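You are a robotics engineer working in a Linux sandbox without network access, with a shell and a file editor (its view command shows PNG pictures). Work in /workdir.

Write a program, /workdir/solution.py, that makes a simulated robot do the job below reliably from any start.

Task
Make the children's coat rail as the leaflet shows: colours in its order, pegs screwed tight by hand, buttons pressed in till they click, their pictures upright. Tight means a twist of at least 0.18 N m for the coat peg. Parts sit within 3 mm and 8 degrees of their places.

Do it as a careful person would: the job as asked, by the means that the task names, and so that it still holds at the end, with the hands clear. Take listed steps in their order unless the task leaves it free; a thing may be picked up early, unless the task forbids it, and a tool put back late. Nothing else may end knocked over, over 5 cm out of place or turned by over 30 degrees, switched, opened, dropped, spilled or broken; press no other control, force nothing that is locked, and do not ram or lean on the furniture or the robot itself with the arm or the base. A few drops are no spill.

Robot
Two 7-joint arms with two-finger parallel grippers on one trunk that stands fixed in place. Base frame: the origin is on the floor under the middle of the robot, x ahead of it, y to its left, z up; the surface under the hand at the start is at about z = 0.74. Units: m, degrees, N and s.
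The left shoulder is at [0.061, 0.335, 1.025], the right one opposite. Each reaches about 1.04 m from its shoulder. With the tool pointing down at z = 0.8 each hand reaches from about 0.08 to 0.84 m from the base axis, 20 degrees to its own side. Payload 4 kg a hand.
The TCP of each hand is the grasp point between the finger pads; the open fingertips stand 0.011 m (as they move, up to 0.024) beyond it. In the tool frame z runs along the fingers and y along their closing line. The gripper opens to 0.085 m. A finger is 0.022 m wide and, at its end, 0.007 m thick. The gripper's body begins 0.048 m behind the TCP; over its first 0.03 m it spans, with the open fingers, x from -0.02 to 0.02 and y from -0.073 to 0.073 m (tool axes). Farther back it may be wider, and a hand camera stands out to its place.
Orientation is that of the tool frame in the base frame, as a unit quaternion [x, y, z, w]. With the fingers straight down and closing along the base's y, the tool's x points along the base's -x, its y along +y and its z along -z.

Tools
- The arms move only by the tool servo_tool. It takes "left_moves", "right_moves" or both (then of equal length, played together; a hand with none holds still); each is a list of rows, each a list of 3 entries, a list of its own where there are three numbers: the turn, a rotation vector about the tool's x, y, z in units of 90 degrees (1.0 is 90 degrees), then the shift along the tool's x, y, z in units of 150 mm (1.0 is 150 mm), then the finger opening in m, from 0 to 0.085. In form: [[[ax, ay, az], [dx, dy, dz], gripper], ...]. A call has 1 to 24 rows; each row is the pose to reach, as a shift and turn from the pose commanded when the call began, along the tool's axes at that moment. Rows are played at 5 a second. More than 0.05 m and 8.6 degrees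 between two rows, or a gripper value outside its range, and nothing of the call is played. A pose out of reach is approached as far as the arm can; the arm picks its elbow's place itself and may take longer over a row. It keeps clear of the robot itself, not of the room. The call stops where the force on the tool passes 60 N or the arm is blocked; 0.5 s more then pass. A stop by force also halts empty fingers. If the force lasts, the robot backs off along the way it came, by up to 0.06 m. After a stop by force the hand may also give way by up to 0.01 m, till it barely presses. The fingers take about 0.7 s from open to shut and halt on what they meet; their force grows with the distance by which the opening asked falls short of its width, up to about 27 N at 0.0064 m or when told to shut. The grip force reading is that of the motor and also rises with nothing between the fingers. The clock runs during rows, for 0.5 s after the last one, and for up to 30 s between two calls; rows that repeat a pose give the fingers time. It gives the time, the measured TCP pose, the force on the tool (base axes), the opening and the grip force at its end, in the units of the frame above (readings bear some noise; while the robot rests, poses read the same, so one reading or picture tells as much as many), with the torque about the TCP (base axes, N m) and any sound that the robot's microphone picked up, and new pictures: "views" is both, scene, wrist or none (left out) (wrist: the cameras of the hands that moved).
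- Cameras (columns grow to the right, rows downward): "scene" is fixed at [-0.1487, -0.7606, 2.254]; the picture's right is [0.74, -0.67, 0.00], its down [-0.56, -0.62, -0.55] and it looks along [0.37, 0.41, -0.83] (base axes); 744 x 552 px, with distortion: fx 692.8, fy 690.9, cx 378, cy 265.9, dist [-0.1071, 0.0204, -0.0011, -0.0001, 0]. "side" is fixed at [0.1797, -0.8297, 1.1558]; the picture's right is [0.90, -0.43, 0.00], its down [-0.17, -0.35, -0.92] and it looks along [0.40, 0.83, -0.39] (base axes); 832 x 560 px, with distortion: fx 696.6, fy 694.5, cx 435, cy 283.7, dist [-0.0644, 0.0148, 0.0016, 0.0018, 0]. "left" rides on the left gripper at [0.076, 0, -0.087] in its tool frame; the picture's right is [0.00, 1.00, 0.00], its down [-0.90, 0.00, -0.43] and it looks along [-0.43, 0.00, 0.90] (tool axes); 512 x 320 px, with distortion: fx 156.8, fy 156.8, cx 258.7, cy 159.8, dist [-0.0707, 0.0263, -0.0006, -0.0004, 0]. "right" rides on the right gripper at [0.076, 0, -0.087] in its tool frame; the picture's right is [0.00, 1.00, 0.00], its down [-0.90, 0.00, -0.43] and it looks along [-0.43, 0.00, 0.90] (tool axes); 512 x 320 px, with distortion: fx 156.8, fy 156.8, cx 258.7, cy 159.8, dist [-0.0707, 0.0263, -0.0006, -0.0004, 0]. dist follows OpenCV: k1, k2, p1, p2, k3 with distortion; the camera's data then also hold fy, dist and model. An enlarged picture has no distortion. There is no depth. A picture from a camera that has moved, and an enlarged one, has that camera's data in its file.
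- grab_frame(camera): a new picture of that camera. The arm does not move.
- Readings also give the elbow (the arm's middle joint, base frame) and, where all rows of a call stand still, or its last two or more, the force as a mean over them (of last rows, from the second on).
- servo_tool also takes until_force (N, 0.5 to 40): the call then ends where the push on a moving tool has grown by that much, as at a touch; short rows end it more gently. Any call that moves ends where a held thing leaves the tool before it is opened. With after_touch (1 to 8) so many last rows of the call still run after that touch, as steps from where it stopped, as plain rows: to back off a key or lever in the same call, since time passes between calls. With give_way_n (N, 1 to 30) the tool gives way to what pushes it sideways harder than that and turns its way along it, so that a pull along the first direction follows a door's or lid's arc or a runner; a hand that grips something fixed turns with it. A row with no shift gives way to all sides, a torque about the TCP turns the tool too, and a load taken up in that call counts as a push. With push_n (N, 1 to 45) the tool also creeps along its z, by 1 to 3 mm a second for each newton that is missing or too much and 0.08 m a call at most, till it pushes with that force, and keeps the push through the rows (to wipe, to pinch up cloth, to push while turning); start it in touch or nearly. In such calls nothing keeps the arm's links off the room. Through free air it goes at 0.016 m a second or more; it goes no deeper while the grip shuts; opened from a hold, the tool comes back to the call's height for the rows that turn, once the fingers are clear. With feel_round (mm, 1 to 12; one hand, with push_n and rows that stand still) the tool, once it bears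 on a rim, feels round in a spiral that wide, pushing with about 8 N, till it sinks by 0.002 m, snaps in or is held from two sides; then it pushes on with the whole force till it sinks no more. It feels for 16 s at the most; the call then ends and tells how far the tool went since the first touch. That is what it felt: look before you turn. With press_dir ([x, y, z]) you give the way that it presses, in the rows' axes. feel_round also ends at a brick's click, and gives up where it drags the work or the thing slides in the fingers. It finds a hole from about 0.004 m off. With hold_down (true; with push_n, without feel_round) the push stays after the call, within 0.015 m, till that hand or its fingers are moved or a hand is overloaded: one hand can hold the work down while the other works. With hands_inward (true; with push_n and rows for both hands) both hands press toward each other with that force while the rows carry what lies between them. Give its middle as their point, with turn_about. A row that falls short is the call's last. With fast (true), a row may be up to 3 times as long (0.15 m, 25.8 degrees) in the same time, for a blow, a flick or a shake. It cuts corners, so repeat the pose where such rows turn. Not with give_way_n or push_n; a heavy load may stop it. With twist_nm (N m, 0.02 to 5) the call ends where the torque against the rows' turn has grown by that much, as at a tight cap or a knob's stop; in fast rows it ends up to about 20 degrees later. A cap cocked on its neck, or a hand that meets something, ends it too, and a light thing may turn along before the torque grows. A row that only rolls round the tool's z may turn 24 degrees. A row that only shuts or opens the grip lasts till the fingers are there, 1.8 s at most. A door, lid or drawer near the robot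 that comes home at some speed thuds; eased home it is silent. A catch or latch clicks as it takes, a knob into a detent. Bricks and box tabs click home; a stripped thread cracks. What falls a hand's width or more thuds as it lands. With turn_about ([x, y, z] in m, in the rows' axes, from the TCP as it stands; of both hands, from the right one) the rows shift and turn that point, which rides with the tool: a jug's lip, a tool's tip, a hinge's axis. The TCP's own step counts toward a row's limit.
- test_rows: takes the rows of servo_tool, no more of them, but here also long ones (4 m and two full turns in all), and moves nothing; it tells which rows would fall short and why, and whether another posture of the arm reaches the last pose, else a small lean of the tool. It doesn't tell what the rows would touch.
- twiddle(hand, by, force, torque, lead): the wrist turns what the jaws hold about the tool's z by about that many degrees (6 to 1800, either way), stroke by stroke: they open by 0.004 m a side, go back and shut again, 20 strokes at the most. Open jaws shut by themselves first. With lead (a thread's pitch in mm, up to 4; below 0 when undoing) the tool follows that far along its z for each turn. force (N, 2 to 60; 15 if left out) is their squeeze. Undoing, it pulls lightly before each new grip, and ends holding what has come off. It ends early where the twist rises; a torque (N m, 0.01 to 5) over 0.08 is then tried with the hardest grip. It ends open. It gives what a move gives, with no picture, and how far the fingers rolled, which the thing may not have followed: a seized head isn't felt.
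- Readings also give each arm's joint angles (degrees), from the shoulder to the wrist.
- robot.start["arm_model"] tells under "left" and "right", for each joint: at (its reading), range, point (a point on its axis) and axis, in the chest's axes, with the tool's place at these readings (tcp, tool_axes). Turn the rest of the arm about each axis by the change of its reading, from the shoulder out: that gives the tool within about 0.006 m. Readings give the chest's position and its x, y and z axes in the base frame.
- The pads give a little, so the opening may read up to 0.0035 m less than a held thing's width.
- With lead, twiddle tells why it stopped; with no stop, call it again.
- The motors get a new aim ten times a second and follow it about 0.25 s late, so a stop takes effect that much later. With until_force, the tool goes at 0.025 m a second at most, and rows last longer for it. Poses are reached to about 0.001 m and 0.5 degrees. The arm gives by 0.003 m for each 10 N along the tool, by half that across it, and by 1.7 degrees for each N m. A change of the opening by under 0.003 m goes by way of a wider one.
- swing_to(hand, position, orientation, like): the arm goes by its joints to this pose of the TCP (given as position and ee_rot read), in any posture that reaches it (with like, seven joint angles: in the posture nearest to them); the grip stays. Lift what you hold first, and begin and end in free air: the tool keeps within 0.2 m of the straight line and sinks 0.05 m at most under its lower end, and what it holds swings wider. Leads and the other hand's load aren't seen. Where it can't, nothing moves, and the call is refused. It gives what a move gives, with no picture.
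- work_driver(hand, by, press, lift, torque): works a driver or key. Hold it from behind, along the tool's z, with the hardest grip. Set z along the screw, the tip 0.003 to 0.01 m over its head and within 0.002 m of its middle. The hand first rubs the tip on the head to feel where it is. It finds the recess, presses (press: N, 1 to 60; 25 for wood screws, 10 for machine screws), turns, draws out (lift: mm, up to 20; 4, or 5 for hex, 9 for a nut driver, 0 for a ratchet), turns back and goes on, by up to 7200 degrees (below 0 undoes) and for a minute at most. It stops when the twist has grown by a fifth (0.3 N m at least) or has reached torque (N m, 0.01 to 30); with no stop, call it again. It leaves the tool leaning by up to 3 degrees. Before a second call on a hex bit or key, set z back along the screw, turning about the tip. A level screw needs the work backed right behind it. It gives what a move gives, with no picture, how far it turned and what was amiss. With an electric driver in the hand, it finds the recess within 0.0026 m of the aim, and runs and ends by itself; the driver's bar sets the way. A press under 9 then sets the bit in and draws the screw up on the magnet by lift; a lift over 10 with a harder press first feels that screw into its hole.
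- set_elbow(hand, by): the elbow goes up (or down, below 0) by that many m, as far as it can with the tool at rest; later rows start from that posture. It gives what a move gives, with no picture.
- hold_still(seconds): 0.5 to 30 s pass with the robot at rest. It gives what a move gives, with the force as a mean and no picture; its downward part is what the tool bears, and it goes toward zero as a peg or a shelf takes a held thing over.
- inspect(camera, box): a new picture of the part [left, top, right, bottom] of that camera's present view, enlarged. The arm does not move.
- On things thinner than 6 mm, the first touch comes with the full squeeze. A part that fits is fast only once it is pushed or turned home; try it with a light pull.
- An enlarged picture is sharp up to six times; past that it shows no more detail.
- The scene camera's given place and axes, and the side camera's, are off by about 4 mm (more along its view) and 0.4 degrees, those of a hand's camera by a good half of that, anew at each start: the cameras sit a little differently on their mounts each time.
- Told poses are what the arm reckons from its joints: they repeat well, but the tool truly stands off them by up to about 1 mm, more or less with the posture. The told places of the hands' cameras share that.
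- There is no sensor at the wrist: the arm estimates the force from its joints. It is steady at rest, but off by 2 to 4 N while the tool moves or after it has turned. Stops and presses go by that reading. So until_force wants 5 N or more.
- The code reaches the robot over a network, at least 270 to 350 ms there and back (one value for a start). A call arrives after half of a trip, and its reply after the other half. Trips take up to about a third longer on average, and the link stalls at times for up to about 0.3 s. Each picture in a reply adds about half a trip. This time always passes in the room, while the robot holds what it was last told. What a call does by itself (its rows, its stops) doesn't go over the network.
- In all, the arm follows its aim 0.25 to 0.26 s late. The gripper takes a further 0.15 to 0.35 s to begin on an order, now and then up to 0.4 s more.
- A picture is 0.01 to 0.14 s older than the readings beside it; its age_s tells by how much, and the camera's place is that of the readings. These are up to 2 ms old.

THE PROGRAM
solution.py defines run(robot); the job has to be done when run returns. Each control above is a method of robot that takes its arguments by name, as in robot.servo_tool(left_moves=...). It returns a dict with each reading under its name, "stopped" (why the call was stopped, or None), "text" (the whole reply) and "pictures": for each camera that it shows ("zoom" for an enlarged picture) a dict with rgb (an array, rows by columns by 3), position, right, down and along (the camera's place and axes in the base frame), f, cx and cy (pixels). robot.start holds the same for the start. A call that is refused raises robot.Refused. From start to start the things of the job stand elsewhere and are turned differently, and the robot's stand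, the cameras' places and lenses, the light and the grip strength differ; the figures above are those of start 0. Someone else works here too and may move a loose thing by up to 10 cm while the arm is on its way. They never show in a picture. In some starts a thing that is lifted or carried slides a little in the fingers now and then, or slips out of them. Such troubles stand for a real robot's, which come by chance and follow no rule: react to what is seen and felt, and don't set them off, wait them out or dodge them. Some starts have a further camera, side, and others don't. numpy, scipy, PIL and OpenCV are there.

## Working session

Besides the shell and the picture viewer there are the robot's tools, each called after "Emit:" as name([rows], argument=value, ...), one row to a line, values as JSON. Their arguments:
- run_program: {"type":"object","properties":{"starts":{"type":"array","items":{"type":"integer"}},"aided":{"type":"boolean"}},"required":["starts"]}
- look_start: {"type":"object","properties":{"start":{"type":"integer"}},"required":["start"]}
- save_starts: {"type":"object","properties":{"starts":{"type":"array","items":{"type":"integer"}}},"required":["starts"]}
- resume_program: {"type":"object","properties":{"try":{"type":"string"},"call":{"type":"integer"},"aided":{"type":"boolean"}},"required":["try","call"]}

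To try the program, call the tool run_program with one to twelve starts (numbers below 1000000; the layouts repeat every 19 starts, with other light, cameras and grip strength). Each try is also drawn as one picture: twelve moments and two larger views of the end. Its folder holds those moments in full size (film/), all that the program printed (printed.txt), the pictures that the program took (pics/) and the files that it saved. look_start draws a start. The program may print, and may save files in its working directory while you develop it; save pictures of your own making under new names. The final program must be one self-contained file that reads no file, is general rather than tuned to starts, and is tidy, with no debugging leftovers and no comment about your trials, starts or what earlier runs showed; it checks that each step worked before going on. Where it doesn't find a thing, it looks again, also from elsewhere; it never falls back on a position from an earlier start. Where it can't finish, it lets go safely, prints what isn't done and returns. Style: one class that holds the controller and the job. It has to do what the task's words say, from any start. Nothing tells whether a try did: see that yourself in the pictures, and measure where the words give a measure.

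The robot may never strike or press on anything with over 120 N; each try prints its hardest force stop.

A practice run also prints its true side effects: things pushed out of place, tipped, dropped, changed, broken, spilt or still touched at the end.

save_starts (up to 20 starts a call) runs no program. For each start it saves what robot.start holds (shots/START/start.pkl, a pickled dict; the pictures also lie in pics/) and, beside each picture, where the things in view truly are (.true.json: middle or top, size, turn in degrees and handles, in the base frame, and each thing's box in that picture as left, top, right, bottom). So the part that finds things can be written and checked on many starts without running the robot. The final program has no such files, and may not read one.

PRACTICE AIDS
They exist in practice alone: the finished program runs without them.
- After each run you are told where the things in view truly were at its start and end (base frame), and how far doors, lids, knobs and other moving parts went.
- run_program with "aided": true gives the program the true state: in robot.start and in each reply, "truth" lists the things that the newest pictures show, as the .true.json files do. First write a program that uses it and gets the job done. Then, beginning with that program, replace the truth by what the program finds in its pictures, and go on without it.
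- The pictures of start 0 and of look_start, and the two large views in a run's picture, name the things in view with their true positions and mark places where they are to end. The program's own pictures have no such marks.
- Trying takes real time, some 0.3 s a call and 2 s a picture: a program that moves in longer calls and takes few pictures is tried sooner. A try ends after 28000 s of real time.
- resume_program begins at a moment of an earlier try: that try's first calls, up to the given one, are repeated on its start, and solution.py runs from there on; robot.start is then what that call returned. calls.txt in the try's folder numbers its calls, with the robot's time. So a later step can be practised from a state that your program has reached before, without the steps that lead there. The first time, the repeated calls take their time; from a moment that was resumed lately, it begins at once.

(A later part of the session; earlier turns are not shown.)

View /tmp/a.png

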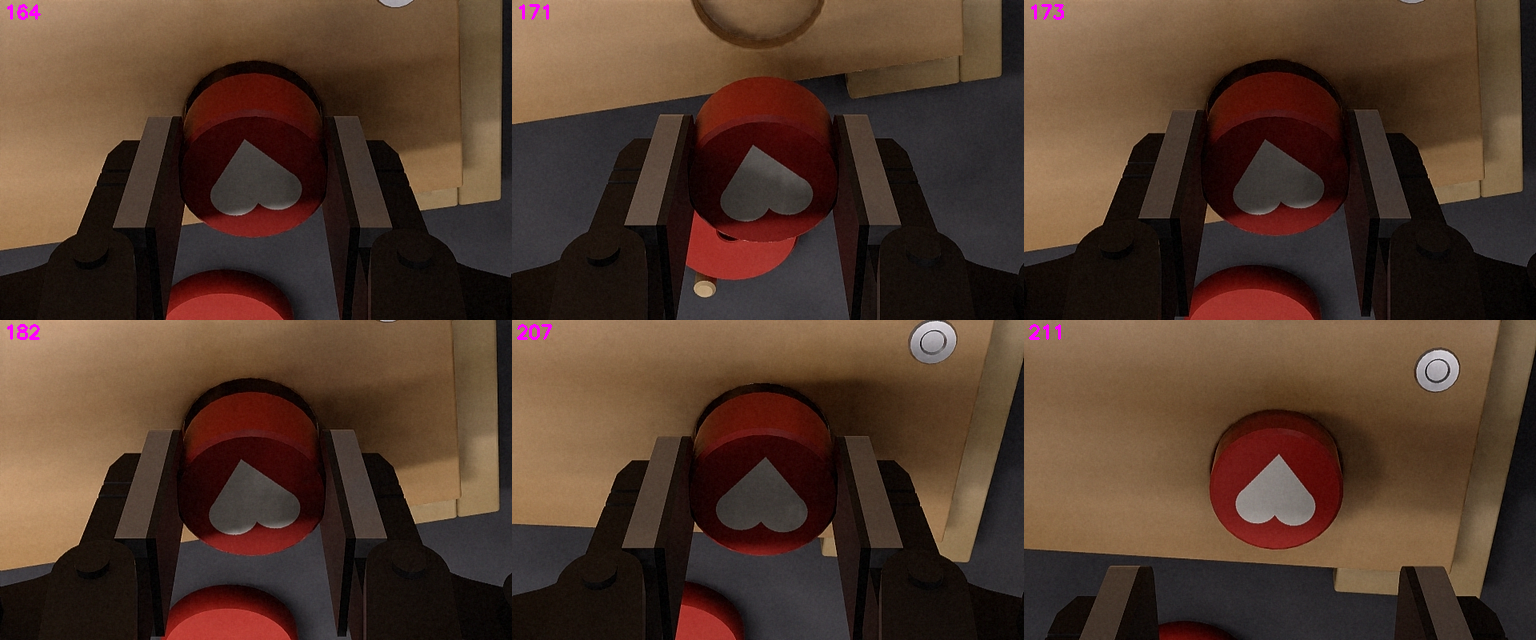

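```bash
cd /workdir && F='  fit \|examine_dowel\|^      \[\| search \| study '; grep -v "$F" runs/011_start9/log.txt | sed -n '/=== MOUNT collar 1/,$p' | cut -c1-200 | head -7; grep "measure_layout" runs/011_start9/log.txt;  echo; grep -v "$F" runs/011_start4/log.txt | sed -n '/=== MOUNT collar 4/,/=== MOUNT peg 0/p' | cut -c1-250 | head -22; echo; grep -v "$F" runs/011_start16/log.txt | sed -n '/=== MOUNT peg 4/,$p' | cut -c1-250 | head -16
```

```text
 284   415.3 === MOUNT collar 1
 285   415.3    * set_elbow  None None [  5.  39. -14.  92.  12.  51. 127.] [0.5419 0.2109 0.8468] 0.0542
 285   417.3 plan_pick left [yellow collar <[513.3 529.5 737.7] z[0. 0. 1.] b-0.0>] <[539.7 123.9 770.2] z[0. 0. 1.] b0.2> -> None cpu1.3
 287   422.0    * swing_to  None None [-23.  -1. -10. 120.  -0.  60. 148.] [0.3199 0.3886 0.9805] 0.0850
 288   423.6    * swing_to  None None [-24.  -1. -10. 120.  -0.  60. 149.] [0.3197 0.3898 0.9803] 0.0850
 288   425.6 make_way left [yellow collar <[513.3 529.5 737.7] z[0. 0. 1.] b-0.0>] <[539.7 123.9 770.2] z[0. 0. 1.] b0.2> -> None cpu0.0
 288   425.6 plan_pick left [yellow collar <[513.3 529.5 737.7] z[0. 0. 1.] b-0.0>] <[539.7 123.9 770.2] z[0. 0. 1.] b0.2> -> None cpu1.4
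  77   106.0 measure_layout right -> None [-0.106  0.193 -0.399  0.399] (-0.5950,0.6340) (-0.2100,0.2120) <[803.   36.8 740. ] z[0.54 0.   0.84] b0.2> cpu0.9

 401   553.5 === MOUNT collar 4
 403   556.6 examine left (collar) purple [0.4518 0.2458 0.7532] [purple collar <[452.8 246.  751.8] z[-0.37 -0.01  0.93] b5.7>] -> [purple collar <[452.8 246.  751.8] z[-0.37 -0.01  0.93] b5.7>] cpu0.3
 403   556.6 plan_pick left [purple collar <[452.8 246.  751.8] z[-0.37 -0.01  0.93] b5.7>] <[ 541.6 -195.9  770.2] z[0. 0. 1.] b-0.1> -> {hand=left tool=<[444.5 245.8 772.4] z[ 0.07 -0.08 -0.99] b-164.7> direct=False cost=12.0378} cpu5.7
 407   564.7 examine left (collar) purple [0.4528 0.246  0.7518] [purple collar <[451.9 245.6 752.6] z[-0.39  0.04  0.92] b5.8>] -> [purple collar <[451.9 245.6 752.6] z[-0.39  0.04  0.92] b5.8>] cpu0.3
 409   568.3 examine left (collar) purple [0.4519 0.2456 0.7526] [purple collar <[451.8 245.9 752.6] z[-0.37  0.01  0.93] b5.7>] -> [purple collar <[451.8 245.9 752.6] z[-0.37  0.01  0.93] b5.7>] cpu0.3
 409   568.3 close_in left [purple collar <[451.8 245.9 752.6] z[-0.37  0.01  0.93] b5.7>] {hand=left tool=<[444.5 245.8 772.4] z[ 0.07 -0.08 -0.99] b-164.7> direct=False cost=12.0378} -> True cpu0.9
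 410   571.6 approach left <[441.3 248.4 799. ] z[ 0.08 -0.09 -0.99] b-164.9> <[443.3 246.  773.1] z[ 0.08 -0.09 -0.99] b-164.9> -> False <[442.5 245.6 773.6] z[ 0.08 -0.09 -0.99] b-164.6> (-1.8000,-1.1000,1.2000) cpu0.0
 412   573.7    * servo_tool e tool; the commanded pose is now the measured one None None [ -7.  35. -21. 122.  23.  21. 134.] [0.4405 0.2513 0.784 ] 0.0000
 412   575.1 mount RAISED it has slipped out of the fingers
 417   580.4 examine left (button,collar) purple [0.4522 0.2406 0.756 ] -> [purple collar <[452.4 242.3 752.1] z[-0.37  0.01  0.93] b7.6>?] cpu0.4
 418   580.4 recover left -> None cpu21.5
 418   580.4 === MOUNT collar 4
 420   602.3 examine left (collar) purple [0.4524 0.2423 0.7521] [purple collar <[452.8 242.7 751.9] z[-0.37 -0.    0.93] b7.6>] -> [purple collar <[452.8 242.7 751.9] z[-0.37 -0.    0.93] b7.6>] cpu0.2
 420   602.3 plan_pick left [purple collar <[452.8 242.7 751.9] z[-0.37 -0.    0.93] b7.6>] <[ 541.6 -195.9  770.2] z[0. 0. 1.] b-0.1> -> {hand=left tool=<[442.4 241.9 771.5] z[ 0.18 -0.05 -0.98] b-164.7> direct=False cost=11.9860} cpu8.3
 423   612.7 examine left (collar) purple [0.4528 0.2427 0.7519] [purple collar <[452.2 242.2 752.8] z[-0.37  0.02  0.93] b7.6>] -> [purple collar <[452.2 242.2 752.8] z[-0.37  0.02  0.93] b7.6>] cpu0.3
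 425   615.8 examine left (collar) purple [0.4522 0.2422 0.7528] [purple collar <[452.2 242.3 751.9] z[-0.36  0.01  0.93] b7.5>] -> [purple collar <[452.2 242.3 751.9] z[-0.36  0.01  0.93] b7.5>] cpu0.3
 425   615.8 close_in left [purple collar <[452.2 242.3 751.9] z[-0.36  0.01  0.93] b7.5>] {hand=left tool=<[442.4 241.9 771.5] z[ 0.18 -0.05 -0.98] b-164.7> direct=False cost=11.9860} -> True cpu0.9
 426   619.2 approach left <[437.6 243.7 797.2] z[ 0.17 -0.07 -0.98] b-164.9> <[441.9 241.9 771.6] z[ 0.17 -0.07 -0.98] b-164.9> -> False <[441.9 241.4 772.1] z[ 0.17 -0.07 -0.98] b-165.0> (1.0000,-0.7000,0.9000) cpu0.0
 429   622.9 measure_grip left -> None <[-7.3 -0.1 21.1] z[ 0.21  0.   -0.98] b-171.5> cpu0.1
 433   629.1 measure_grip left -> None <[-7.3 -0.  21. ] z[ 0.21  0.   -0.98] b-171.5> cpu0.0
 434   633.1 approach left <[389.4  -1.5 764.4] z[-0.14 -0.15 -0.98] b-135.0> -> False <[389.4  -2.3 767.4] z[-0.14 -0.15 -0.98] b-135.0> (-1.6000,0.2000,6.3000) cpu0.0
 436   637.0 set_down left -> None cpu0.2

 581  1424.8 === MOUNT peg 4
 581  1424.8 plan_pick right [None peg <[ 662.9 -183.4  779.3] z[-0. -0.  1.] b-0.0>] <[ 539.9 -142.   803.2] z[0. 0. 1.] b-0.0> -> {hand=right tool=<[ 662.9 -183.4  815.9] z[ 0.  0. -1.] b135.0> direct=True cost=0.1386} cpu0.3
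 585  1430.6 examine right (peg) None [ 0.6629 -0.1834  0.7793] [None peg <[ 662.8 -182.5  779.3] z[-0.  0.  1.] b-0.0>] -> [None peg <[ 662.8 -182.5  779.3] z[-0.  0.  1.] b-0.0>] cpu0.1
 587  1434.1 examine right (peg) None [ 0.6628 -0.1825  0.7793] [None peg <[ 662.5 -182.4  779.2] z[-0.  0.  1.] b-0.0>] -> [None peg <[ 662.5 -182.4  779.2] z[-0.  0.  1.] b-0.0>] cpu0.1
 587  1434.1 close_in right [None peg <[ 662.5 -182.4  779.2] z[-0.  0.  1.] b-0.0>] {hand=right tool=<[ 662.9 -183.4  815.9] z[ 0.  0. -1.] b135.0> direct=True cost=0.1386} -> True cpu0.6
 588  1437.2 approach right <[ 662.5 -182.4  841.9] z[ 0. -0. -1.] b135.0> <[ 662.5 -182.4  815.9] z[ 0. -0. -1.] b135.0> -> False <[ 662.5 -182.6  814.8] z[-0.   -0.01 -1.  ] b135.0> (-0.8000,-1.1000,0.8000) cpu0.0
 591  1440.8 measure_grip right -> None <[-1.4  0.2 38.6] z[ 0.  0. -1.] b134.9> cpu0.1
 595  1445.7 measure_seat right peg <[ 539.9 -142.   803.2] z[0. 0. 1.] b-0.0> -> <[ 539.5 -142.   803.2] z[0. 0. 1.] b-0.0> cpu0.0
 596  1445.7 measure_grip right -> None <[-1.6  0.2 38.9] z[ 0.  0. -1.] b134.9> cpu0.1
 596  1445.7 line_up RAISED it has shifted in the fingers
 596  1445.7 mount RAISED it has shifted in the fingers
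 600  1451.6 measure_grip right -> None <[-1.6  0.2 38.8] z[ 0.  0. -1.] b134.9> cpu0.1
 601  1455.9 approach right <[388.7   0.8 806.1] z[-0.   -0.01 -1.  ] b135.4> -> False <[389.3   0.5 806.1] z[-0.   -0.01 -1.  ] b135.3> (-1.8000,1.3000,1.4000) cpu0.0
 603  1459.2 set_down right -> None cpu0.2
 603  1459.2 recover right -> None cpu0.2
 603  1459.2 === MOUNT peg 4
```

```bash
cd /workdir && ls && ls dev runs && wc -l job.py && sed -n 1,420p job.py
```

```text
dev
job.py
pics
runs
shots
solution.py
start0
tools_truth.py
dev:
__pycache__
ba.py
cam.py
fitik.py
job_v1.py
job_v2.py
kin.py
lib.py
make.py
mock.py
mont.py
plan_view.py
prof.py
prof2.py
rec.py
t_exam.py
t_grip.py
trailer.py
vis.py

runs:
002_start0
003_start0
004_start0
005_start0
006_start0
006_start1
006_start10
006_start16
006_start2
007_start6
008_start0
009_start0
009_start5
010_start0
010_start4
010_start9
011_start0
011_start16
011_start4
011_start9
1375 job.py
"""Builds the children's coat rail: the buttons, then the collars, then the pegs.

Everything is found with the hands' cameras, by fitting the parts' known shapes to the edges in
enlarged pictures. A part that lies tilted, or out of reach of the hand that can fit it, is first
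set down on a free spot and taken anew. Poses are 4 x 4 matrices in the base frame; a part's z is
its axis, and a button's x points to the top of its picture.
"""
from itertools import product
from types import SimpleNamespace as Record

import cv2
import numpy as np
from numpy.linalg import inv, norm
from scipy.optimize import least_squares
from scipy.spatial.transform import Rotation

MM = 0.001
AHEAD, LEFT, UP = np.eye(3)
LEVEL = np.array([1.0, 1.0, 0.0])
DOWN = np.diag([-1.0, 1.0, -1.0])
SIDES = {'right': -1, 'left': 1}

# Heights of the surfaces; each arm is zeroed to them by a touch on the board.
TABLE = 0.74
MAT = TABLE + 0.010
BOARD = MAT + 0.016
CRUISE = MAT + 0.070            # what travels stays above a standing peg
HEADROOM = TABLE + 0.57         # the shelf overhangs the space behind the board
BOARD_HALF = (0.056, 0.225)
SLOTS = 0.088 * np.arange(2, -3, -1)        # along the board, from left to right
SOCKET_ROW, STUD_ROW = 0.0285, -0.024       # across the board
LEAFLET_LEAN = 33

# The arm
WRIST, REACH = 0.31, 0.712      # from the TCP to the wrist; from the shoulder to the wrist at most
JOINT_LIMITS = np.radians([[-170, -120, -170, 22, -170, 10, -168], [170, 120, 170, 141, 170, 113, 168]])
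REST, REST_JOINTS = np.array([0.32, 0.39, TABLE + 0.24]), [0, 20, 0, 115, 0, 45, 135]
CAMERA = np.array([[0, -0.9027, -0.4303, 0.0757],       # a hand's camera in the tool frame
                   [1, 0, 0, 0], [0, -0.4303, 0.9027, -0.0874], [0, 0, 0, 1]])
GAP = 0.014                     # the open fingers stand this much wider than the part
LOOK, POISE = 0.11, 0.03        # distances from a grasp at which the part is looked at
STEEPEST = 70                   # the greatest lean of the tool
TIGHT, STILL_TIGHT, THREAD = 0.25, 0.2, 1.25

# Boxes of the hand camera's picture that the fingers leave free
HALVES = ([0, 20, 272, 190], [240, 20, 512, 190])
MIDDLE = [122, 20, 394, 190]
HUES = {'red': (345, 371), 'yellow': (39, 62), 'green': (85, 165), 'blue': (195, 242), 'purple': (250, 305)}
# The buttons' pictures, upright, as polygons in mm; all but the boat as their right half
HALF_PICTURES = [
    [(0, -10.3), (8.7, 0), (9.7, 2.5), (9.2, 5.6), (7, 7.9), (4.3, 8.5), (1.8, 7.7), (0, 6)],
    [(0, 9.4), (4, 8.6), (7.2, 6.3), (9.3, 3), (10, -0.5), (2.5, -0.5), (2.5, -10), (0, -10)],
    [(0, 11.9), (6.6, 1.8), (3, 1.8), (9, -6.6), (1.9, -6.6), (1.9, -11.3), (0, -11.3)],
    [(0, 11.3), (10.8, 0.6), (7.2, 0.6), (7.2, -9.6), (2, -9.6), (2, -2.4), (0, -2.4)]]
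BOAT = [[(-10, -4), (10, -4), (6, -9.6), (-6, -9.6)], [(0.6, -2.5), (8.4, -2.5), (0.6, 11.4)],
        [(-0.6, -2.5), (-7.2, -2.5), (-0.6, 7.2)]]
PICTURES = [[half, [(-x, y) for x, y in half]] for half in HALF_PICTURES] + [BOAT]


def turned_shape(profile, rings, hole=0, **more):
    """A solid of revolution from (radius, height) pairs in mm; `rings` are its sharp rims."""
    profile = np.array(profile, float) * MM
    half = profile[-1, 1] / 2
    return Record(profile=profile - [0, half], rings=rings, hole=hole * MM, half=half,
                  radius=profile[:, 0].max(), **more)


# hold: the height of the grasp above the part's middle; depth: how far the fingertips pass it;
# base: the height of the fitted part's foot; entry: the way from its first touch to there.
SHAPES = {
    'button': turned_shape([(15, 0), (16, 1), (16, 17), (15, 18)], [0, 1, 2, 3], hold=0.004, depth=0.0045,
                           row=SOCKET_ROW, base=BOARD - 0.006, entry=0.006),
    'collar': turned_shape([(22, 0), (22, 6), (20.6, 8.4)], [0, 2], 4.2, hold=0.0003, depth=0.003,
                           row=STUD_ROW, base=BOARD, entry=0.015),
    'peg': turned_shape([(11.2, 0), (9.7, 14.8), (9.7, 35.6), (15, 44.5), (15, 55.1), (13.5, 58.5)], [0, 5],
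                        hold=0.020, depth=0.007, row=STUD_ROW, base=BOARD + 0.008, entry=0.007),
    'dowel': turned_shape([(3.2, 0), (3.2, 10)], [1]),
    'stud': turned_shape([(3.9, 0), (3.9, 6), (3.1, 7)], [2]),
    'socket': turned_shape([(16.8, 0), (16.8, 0.01)], [1])}
STEPS = ('button', 'collar', 'peg')


# ---------------------------------------------------------------- geometry

def unit(vector):
    return vector / np.maximum(norm(vector, axis=-1, keepdims=True), 1e-12)


def angle(a, b):
    return np.degrees(np.arccos(np.clip(a @ b, -1, 1)))


def wrap(degrees):
    return (degrees + 180) % 360 - 180


def bearing(vector):
    return np.degrees(np.arctan2(vector[1], vector[0]))


def turn(axis, degrees):
    return cv2.Rodrigues(np.radians(degrees) * np.asarray(axis, float))[0]


def rotvec(rotation):
    return Rotation.from_matrix(rotation).as_rotvec()


def swing(a, b):
    """The least rotation that takes the direction a to b."""
    return turn(unit(np.cross(a, b)), angle(a, b))


def pose_of(position, rotation=np.eye(3)):
    pose = np.eye(4)
    pose[:3, :3], pose[:3, 3] = rotation, position
    return pose


def stood(centre, axis, toward=AHEAD):
    """The pose with its z along `axis` and its x as near to `toward` as may be."""
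    y = unit(np.cross(axis, toward if abs(axis @ toward) < 0.9 else UP if abs(axis[2]) < 0.9 else LEFT))
    return pose_of(centre, np.column_stack([np.cross(y, axis), y, axis]))


def pointing_down(position, yaw, lean=0):
    """A tool pose; at yaw 0 its camera is on the robot's side, and `lean` points the fingers ahead."""
    return pose_of(position, turn(LEFT, -lean) @ turn(UP, yaw) @ DOWN)


def yaw_of(tool):
    return bearing(swing(tool[:3, 2], -UP) @ -tool[:3, 0])


def shifted(pose, by):
    return pose_of(pose[:3, 3] + by, pose[:3, :3])


def backed(tool, by):
    return shifted(tool, -by * tool[:3, 2])


def apply(pose, points):
    return np.asarray(points) @ pose[:3, :3].T + pose[:3, 3]


def apart(a, b):
    """The distance and the angle between two poses."""
    return norm(a[:3, 3] - b[:3, 3]), np.degrees(norm(rotvec(a[:3, :3].T @ b[:3, :3])))


def tilted_axes(tilts, count):
    return [turn(UP, 360 * i / count) @ turn(LEFT, tilt) @ UP for tilt in tilts for i in range(count)]


def path(start, goal, step=0.035, long_way=False):
    """Poses a row apart on the straight way; the roll may go the long way round."""
    yaw = yaw_of(start)
    roll = wrap(yaw_of(goal) - yaw)
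    roll -= 360 * np.sign(roll) * long_way
    count = max(norm(goal[:3, 3] - start[:3, 3]) / step, (abs(roll) + angle(start[:3, 2], goal[:3, 2])) / 7.3)
    poses = []
    for t in np.linspace(0, 1, int(count) + 2)[1:]:
        blend = (1 - t) * start + t * goal
        poses.append(pose_of(blend[:3, 3], swing(-UP, unit(blend[:3, 2])) @ turn(UP, yaw + t * roll) @ DOWN))
    return poses


def circle(radius, height, step):
    """Points and tangents of a circle about z."""
    phi = np.linspace(0, 2 * np.pi, max(16, int(2 * np.pi * radius / step)), endpoint=False)
    cos, sin = np.cos(phi), np.sin(phi)
    return np.c_[radius * cos, radius * sin, height + 0 * phi], np.c_[-sin, cos, 0 * phi]


def skin(shape):
    return np.vstack([circle(radius, height, 0.008)[0] for radius, height in shape.profile])


def rest_height(shape, axis):
    """How high the middle of a shape with this axis stands over its lowest point."""
    return (shape.profile @ [np.hypot(*axis[:2]), -axis[2]]).max()


# ---------------------------------------------------------------- the room that things take

def fingertip(width):
    """How far the fingertips stand beyond the TCP at this opening."""
    return np.sqrt(0.0571 ** 2 - (width / 2 - 0.0049) ** 2) - 0.0325


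def hull(width):
    """Points that fill the fingers, the gripper's body and its camera, in the tool frame."""
    tip, y = fingertip(width), width / 2
    boxes = [(0.008, (-0.011, 0.011), (y, y + 0.007), (tip, tip)),
             (0.009, (-0.012, 0.012), (y, y + 0.013), (tip - 0.033, tip - 0.007)),
             (0.012, (-0.018, 0.018), (y, y + 0.033), (tip - 0.052, tip - 0.042)),
             (0.024, (-0.02, 0.02), (0.01, 0.07), (-0.09, -0.05)),
             (0.024, (-0.053, 0.04), (0.012, 0.036), (-0.13, -0.085)),
             (0.024, (0.063, 0.098), (0.008, 0.024), (-0.125, -0.084)),
             (0.04, (-0.038, 0.078), (0.015, 0.046), (-0.18, -0.14))]
    half = np.array([point for step, *spans in boxes for point in product(
        *(np.linspace(low, high, int(np.ceil((high - low) / step)) + 1) for low, high in spans))])
    return np.vstack([half, half * [1, -1, 1]])


def block(frame, xs, ys, zs):
    """An obstacle: the box between these bounds in `frame`."""
    low, high = np.transpose([xs, ys, zs])
    return Record(pose=frame @ pose_of((low + high) / 2), half=(high - low) / 2, round=False)


def drum(pose, shape, margin=0.003):
    """An obstacle: the cylinder round a shape."""
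    return Record(pose=pose, half=np.array([shape.radius, shape.radius, shape.half]) + margin, round=True)


def clearance(points, obstacles):
    """The least distance from the points to the obstacles, up to 0.1 m; below zero inside one."""
    least, middle = 0.1, points.mean(0)
    spread = norm(points - middle, axis=1).max()
    for thing in obstacles:
        if norm(thing.pose[:3, 3] - middle) - norm(thing.half) - spread < least:
            local = (points - thing.pose[:3, 3]) @ thing.pose[:3, :3]
            if thing.round:
                local[:, :2] = np.hypot(local[:, :1], local[:, 1:2]) * [1, 0]
            over = np.abs(local) - thing.half
            least = min(least, (norm(np.maximum(over, 0), axis=1) + np.minimum(over.max(1), 0)).min())
    return least


def arm_state(arm, joints):
    """The tool's pose, the Jacobian and the joints' places at these joint angles."""
    moved, points, axes = np.eye(4), [], []
    for point, axis, change in zip(arm.points, arm.axes, np.degrees(joints) - arm.at):
        points.append(apply(moved, point))
        axes.append(moved[:3, :3] @ axis)
        rotation = turn(axis, change)
        moved = moved @ pose_of(point - rotation @ point, rotation)
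    tool, points, axes = moved @ arm.tool, np.array(points), np.array(axes)
    return tool, np.vstack([np.cross(axes, tool[:3, 3] - points).T, axes.T]), points


def rehearse(arm, joints, poses, room):
    """The joint angles after these poses; None if a joint nears its stop or a link the room."""
    low, high = np.minimum(JOINT_LIMITS[0], joints - 0.05), np.maximum(JOINT_LIMITS[1], joints + 0.05)
    links = []
    for goal in poses:
        for _ in range(2):
            tool, jacobian, points = arm_state(arm, joints)
            error = np.r_[goal[:3, 3] - tool[:3, 3], cv2.Rodrigues(goal[:3, :3] @ tool[:3, :3].T)[0].ravel()]
            joints = joints + jacobian.T @ np.linalg.solve(jacobian @ jacobian.T + 1e-6 * np.eye(6), error)
        if (joints < low).any() or (joints > high).any() or norm(error) > 0.03:
            return None
        links += [np.linspace(points[3], points[5], 5), np.linspace(points[5], apply(tool, -0.12 * UP), 3)]
    return joints if clearance(np.vstack(links), room) > 0.06 else None


# ---------------------------------------------------------------- pictures

def make_view(picture):
    """An enlarged picture with its camera and the maps that the searches work on."""
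    rgb = picture['rgb']
    view = Record(eye=np.array(picture['position'], float), f=picture['f'],
                  axes=np.array([picture['right'], picture['down'], picture['along']], float),
                  centre=np.array([picture['cx'], picture['cy']]), size=np.array(rgb.shape[1::-1]))
    smooth = cv2.GaussianBlur(rgb.astype(np.float32), (0, 0), 0.7)
    view.tone = np.log(smooth + 14) @ np.float32([[0.25, 1, 0.45], [0.35, -1, 0.45], [0.1, 0, -0.9]])
    hue, saturation, value = cv2.split(cv2.cvtColor(smooth / 255, cv2.COLOR_RGB2HSV))
    view.wood = np.uint8((hue > 12) & (hue < 45) & (saturation > 0.28))
    view.bare = np.uint8(saturation < 0.28)
    view.colours = {colour: np.uint8(((hue - low) % 360 < high - low) & (value > 0.1)
                                     & (saturation > (0.45 if colour == 'yellow' else 0.24)))
                    for colour, (low, high) in HUES.items()}
    # Edge directions, as doubled angles, at about a millimetre a pixel
    view.coarse = min(1.0, norm(cast(view, view.size / 2, MAT) - view.eye) / (view.f * MM))
    small = cv2.resize(view.tone, None, fx=view.coarse, fy=view.coarse, interpolation=cv2.INTER_AREA)
    dx, dy = cv2.Sobel(small, cv2.CV_32F, 1, 0) / 4, cv2.Sobel(small, cv2.CV_32F, 0, 1) / 4
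    xx, yy, xy = (dx * dx).sum(2), (dy * dy).sum(2), (dx * dy).sum(2)
    view.grain = cv2.GaussianBlur(np.dstack([xx - yy, 2 * xy]) / (xx + yy + 0.06 ** 2)[..., None], (0, 0), 0.8)
    return view


def corrected(view, fix):
    """The view with its camera shifted by fix[:3] and turned by fix[3:], in the camera's axes."""
    return Record(**{**vars(view), 'eye': view.eye + fix[:3] @ view.axes,
                     'axes': cv2.Rodrigues(fix[3:])[0] @ view.axes})


def project(view, points):
    local = (points - view.eye) @ view.axes.T
    return local[..., :2] / np.maximum(local[..., 2:], MM) * view.f + view.centre


def cast(view, pixel, height):
    """The point at this height that a pixel shows."""
    ray = np.r_[(pixel - view.centre) / view.f, 1] @ view.axes
    return view.eye + ray * (height - view.eye[2]) / min(ray[2], -0.1)


def inside(view, pixels, margin=2):
    return ((pixels > margin) & (pixels < view.size - 1 - margin)).all(-1)


def sample(image, pixels, border=cv2.BORDER_REPLICATE):
    return cv2.remap(image, pixels.astype(np.float32), None, cv2.INTER_LINEAR, borderMode=border)


def across(view, points, tangents):
    """The picture's directions across a curve."""
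    along = unit(project(view, points + 1e-4 * tangents) - project(view, points))
    return along[:, ::-1] * [-1, 1]


def outline(shape, pose, eye, step=0.0015):
    """Points and tangents of the edges of a shape that are seen from `eye`."""
    eye, profile = apply(inv(pose), eye), shape.profile
    out, phi = np.hypot(*eye[:2]), np.arctan2(eye[1], eye[0])
    # The radius that each band of the profile has when it is drawn out to the height of the eye
    flare = profile[:-1, 0] + np.diff(profile[:, 0]) * (eye[2] - profile[:-1, 1]) / np.diff(profile[:, 1])
    curves = [circle(shape.hole, np.sign(eye[2]) * shape.half, step)] if shape.hole else []
    for i, (radius, height) in enumerate(profile):
        points, tangents = circle(radius, height, step)
        if i in shape.rings:
            curves.append((points, tangents))
        elif 0 < i < len(flare):
            facing = points[:, :2] @ eye[:2] / radius
            rim = (facing > flare[i - 1]) != (facing > flare[i])
            curves.append((points[rim], tangents[rim]))
        if i < len(flare) and abs(flare[i]) < out and profile[i + 1, 1] - height > 0.002:
            for side in phi + np.arccos(flare[i] / out) * np.array([1, -1]):
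                low, high = profile[i:i + 2] @ [[np.cos(side), np.sin(side), 0], [0, 0, 1]]
                points = np.linspace(low, high, int(norm(high - low) / step) + 3)[1:-1]
                curves.append((points, 0 * points + unit(high - low)))
    points, tangents = map(np.vstack, zip(*curves))
    sight = points[:, None] + unit(eye - points)[:, None] * np.geomspace(0.0004, 0.07, 22)[:, None]
    wall = np.interp(sight[..., 2], profile[:, 1], profile[:, 0], left=0, right=0)
    seen = (np.hypot(sight[..., 0], sight[..., 1]) > wall - 0.00005).all(1)
    return apply(pose, points[seen]), tangents[seen] @ pose[:3, :3].T


def sweep(view, points, tangents, reach, step):
    """The best score, with its level shift, of laying a curve along the picture's edges."""
    steps = np.arange(-reach, reach + step / 2, step)
    shifts = np.dstack([*np.meshgrid(steps, steps), np.zeros((len(steps),) * 2)]).reshape(-1, 3)
    local = np.float32((points - view.eye) @ view.axes.T) + np.float32(shifts @ view.axes.T)[:, None]
    pixels = local[..., :2] / local[..., 2:] * np.float32(view.f * view.coarse)
    grain = sample(view.grain, pixels + np.float32((view.centre + 0.5) * view.coarse - 0.5), cv2.BORDER_CONSTANT)
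    x, y = across(view, points, tangents).T
    scores = grain.reshape(len(shifts), -1) @ np.float32(np.c_[x * x - y * y, 2 * x * y]).ravel()
    return scores.max() / len(points), shifts[scores.argmax()]


def slide(view, shape, pose, reach, step=0.0012):
    score, shift = sweep(view, *outline(shape, pose, view.eye, 0.003), reach, step)
    return score, shifted(pose, shift)


def nearest_edges(view, pixels, normals, reach):
    """The offset of the nearest edge along each normal, in pixels, and how clear it is (0 to 1)."""
    steps = np.arange(-np.ceil(reach) - 2, np.ceil(reach) + 2.5)
    lines = pixels[:, None] + steps[:, None] * normals[:, None]
    sideways = normals[:, None, ::-1] * [1, -1]
    tone = sum(sample(view.tone, lines + k * sideways) for k in range(-2, 3)) / 5
    slope, steps = norm(tone[:, 2:] - tone[:, :-2], axis=2), steps[2:-2]
    before, here, after = slope[:, :-2], slope[:, 1:-1], slope[:, 2:]
    merit = ((here >= before) & (here > after)) * np.minimum(here, 0.25 + 0.1 * here) * np.exp(-(steps / reach) ** 2)
    best = np.arange(len(pixels)), merit.argmax(1)
    a, b, c = before[best], here[best], after[best]
    offsets = steps[best[1]] + np.clip(0.5 * (a - c) / np.minimum(a - 2 * b + c, -1e-6), -0.5, 0.5)
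    return offsets, np.clip((b - 0.015) / 0.06, 0, 1) * (merit[best] > 0) * inside(view, pixels)


def fit(view, shape, pose, rise=0.005, tilt=(0.4, 0.4), reaches=(3, 2, 1.3, 0.8, 0.6, 0.5)):
    """Draws a shape's outline onto the picture's edges; `rise` and `tilt` say how far its height
    and its tilts about x and y are in doubt. Gives the share of the outline that lies on an edge, and the pose."""
    first, prior = pose, 1 / np.array([0.01, 0.01, rise, *tilt]) ** 2
    for reach in MM * np.array(reaches):
        points, tangents = outline(shape, pose, view.eye)
        pixels, normals = project(view, points), across(view, points, tangents)
        scale = view.f / ((pose[:3, 3] - view.eye) @ view.axes[2])
        offsets, clear = nearest_edges(view, pixels, normals, max(reach * scale, 1.5))
        motions = [*np.eye(3), *(np.cross(pose[:3, k], points - pose[:3, 3]) for k in (0, 1))]
        jacobian = np.array([((project(view, points + 1e-5 * motion) - pixels) * normals).sum(1)
                             for motion in motions]) / 1e-5 / scale
        pull = np.r_[first[:3, 3] - pose[:3, 3], np.cross(pose[:3, 2], first[:3, 2]) @ pose[:3, :2]]
        change = np.zeros(5)
        for _ in range(4):
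            weights = clear / (1 + ((offsets / scale - change @ jacobian) / (0.35 * reach)) ** 2) / (0.4 * MM) ** 2
            change = np.linalg.solve((jacobian * weights) @ jacobian.T + np.diag(prior),
                                     (jacobian * weights) @ offsets / scale + prior * pull)
        pose = pose_of(pose[:3, 3] + change[:3], pose[:3, :3] @ cv2.Rodrigues(np.r_[change[3:], 0])[0])
    return (clear * np.exp(-(offsets / max(0.4 * MM * scale, 1)) ** 2)).mean(), pose


def fit_level(view, shape, pose, rise=1e-6):
    """A fit that keeps the axis, and unless told otherwise the height."""
    return fit(view, shape, pose, rise, (1e-6, 1e-6), (1.5, 1, 0.7, 0.5, 0.5))


def best_fits(view, guesses, reach, **doubts):
    """The fits that come of the likeliest of some (kind, pose) guesses, and of the first
    just as it stands; the best first."""
    slid = sorted(((*slide(view, SHAPES[kind], pose, reach), kind) for kind, pose in guesses), key=lambda s: -s[0])
    fits = [(*fit(view, SHAPES[kind], pose, **doubts), kind) for _, pose, kind in slid[:10]]
    fits += [(*fit(view, SHAPES[kind], pose, reaches=(1, 0.7, 0.5, 0.5), **doubts), kind) for kind, pose in guesses[:1]]
    return sorted((Record(score=score, pose=pose, kind=kind) for score, pose, kind in fits), key=lambda f: -f.score)


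def lies_flat(pose):
    return abs(pose[2, 2]) > np.cos(np.radians(7))


def read_face(view, pose):
    """A button's pose, set right by the face that the camera sees: its picture, or its blank back."""
    facing = np.sign((view.eye - pose[:3, 3]) @ pose[:3, 2])
    face = stood(pose[:3, 3], facing * pose[:3, 2], pose[:3, 0])
    radii, phi = np.arange(1, 14.1, 0.5)[:, None], np.radians(np.arange(360))
    top, left = radii * np.cos(phi), radii * np.sin(phi)
    disc = np.dstack([top * MM, left * MM, 0 * top + SHAPES['button'].half])
```

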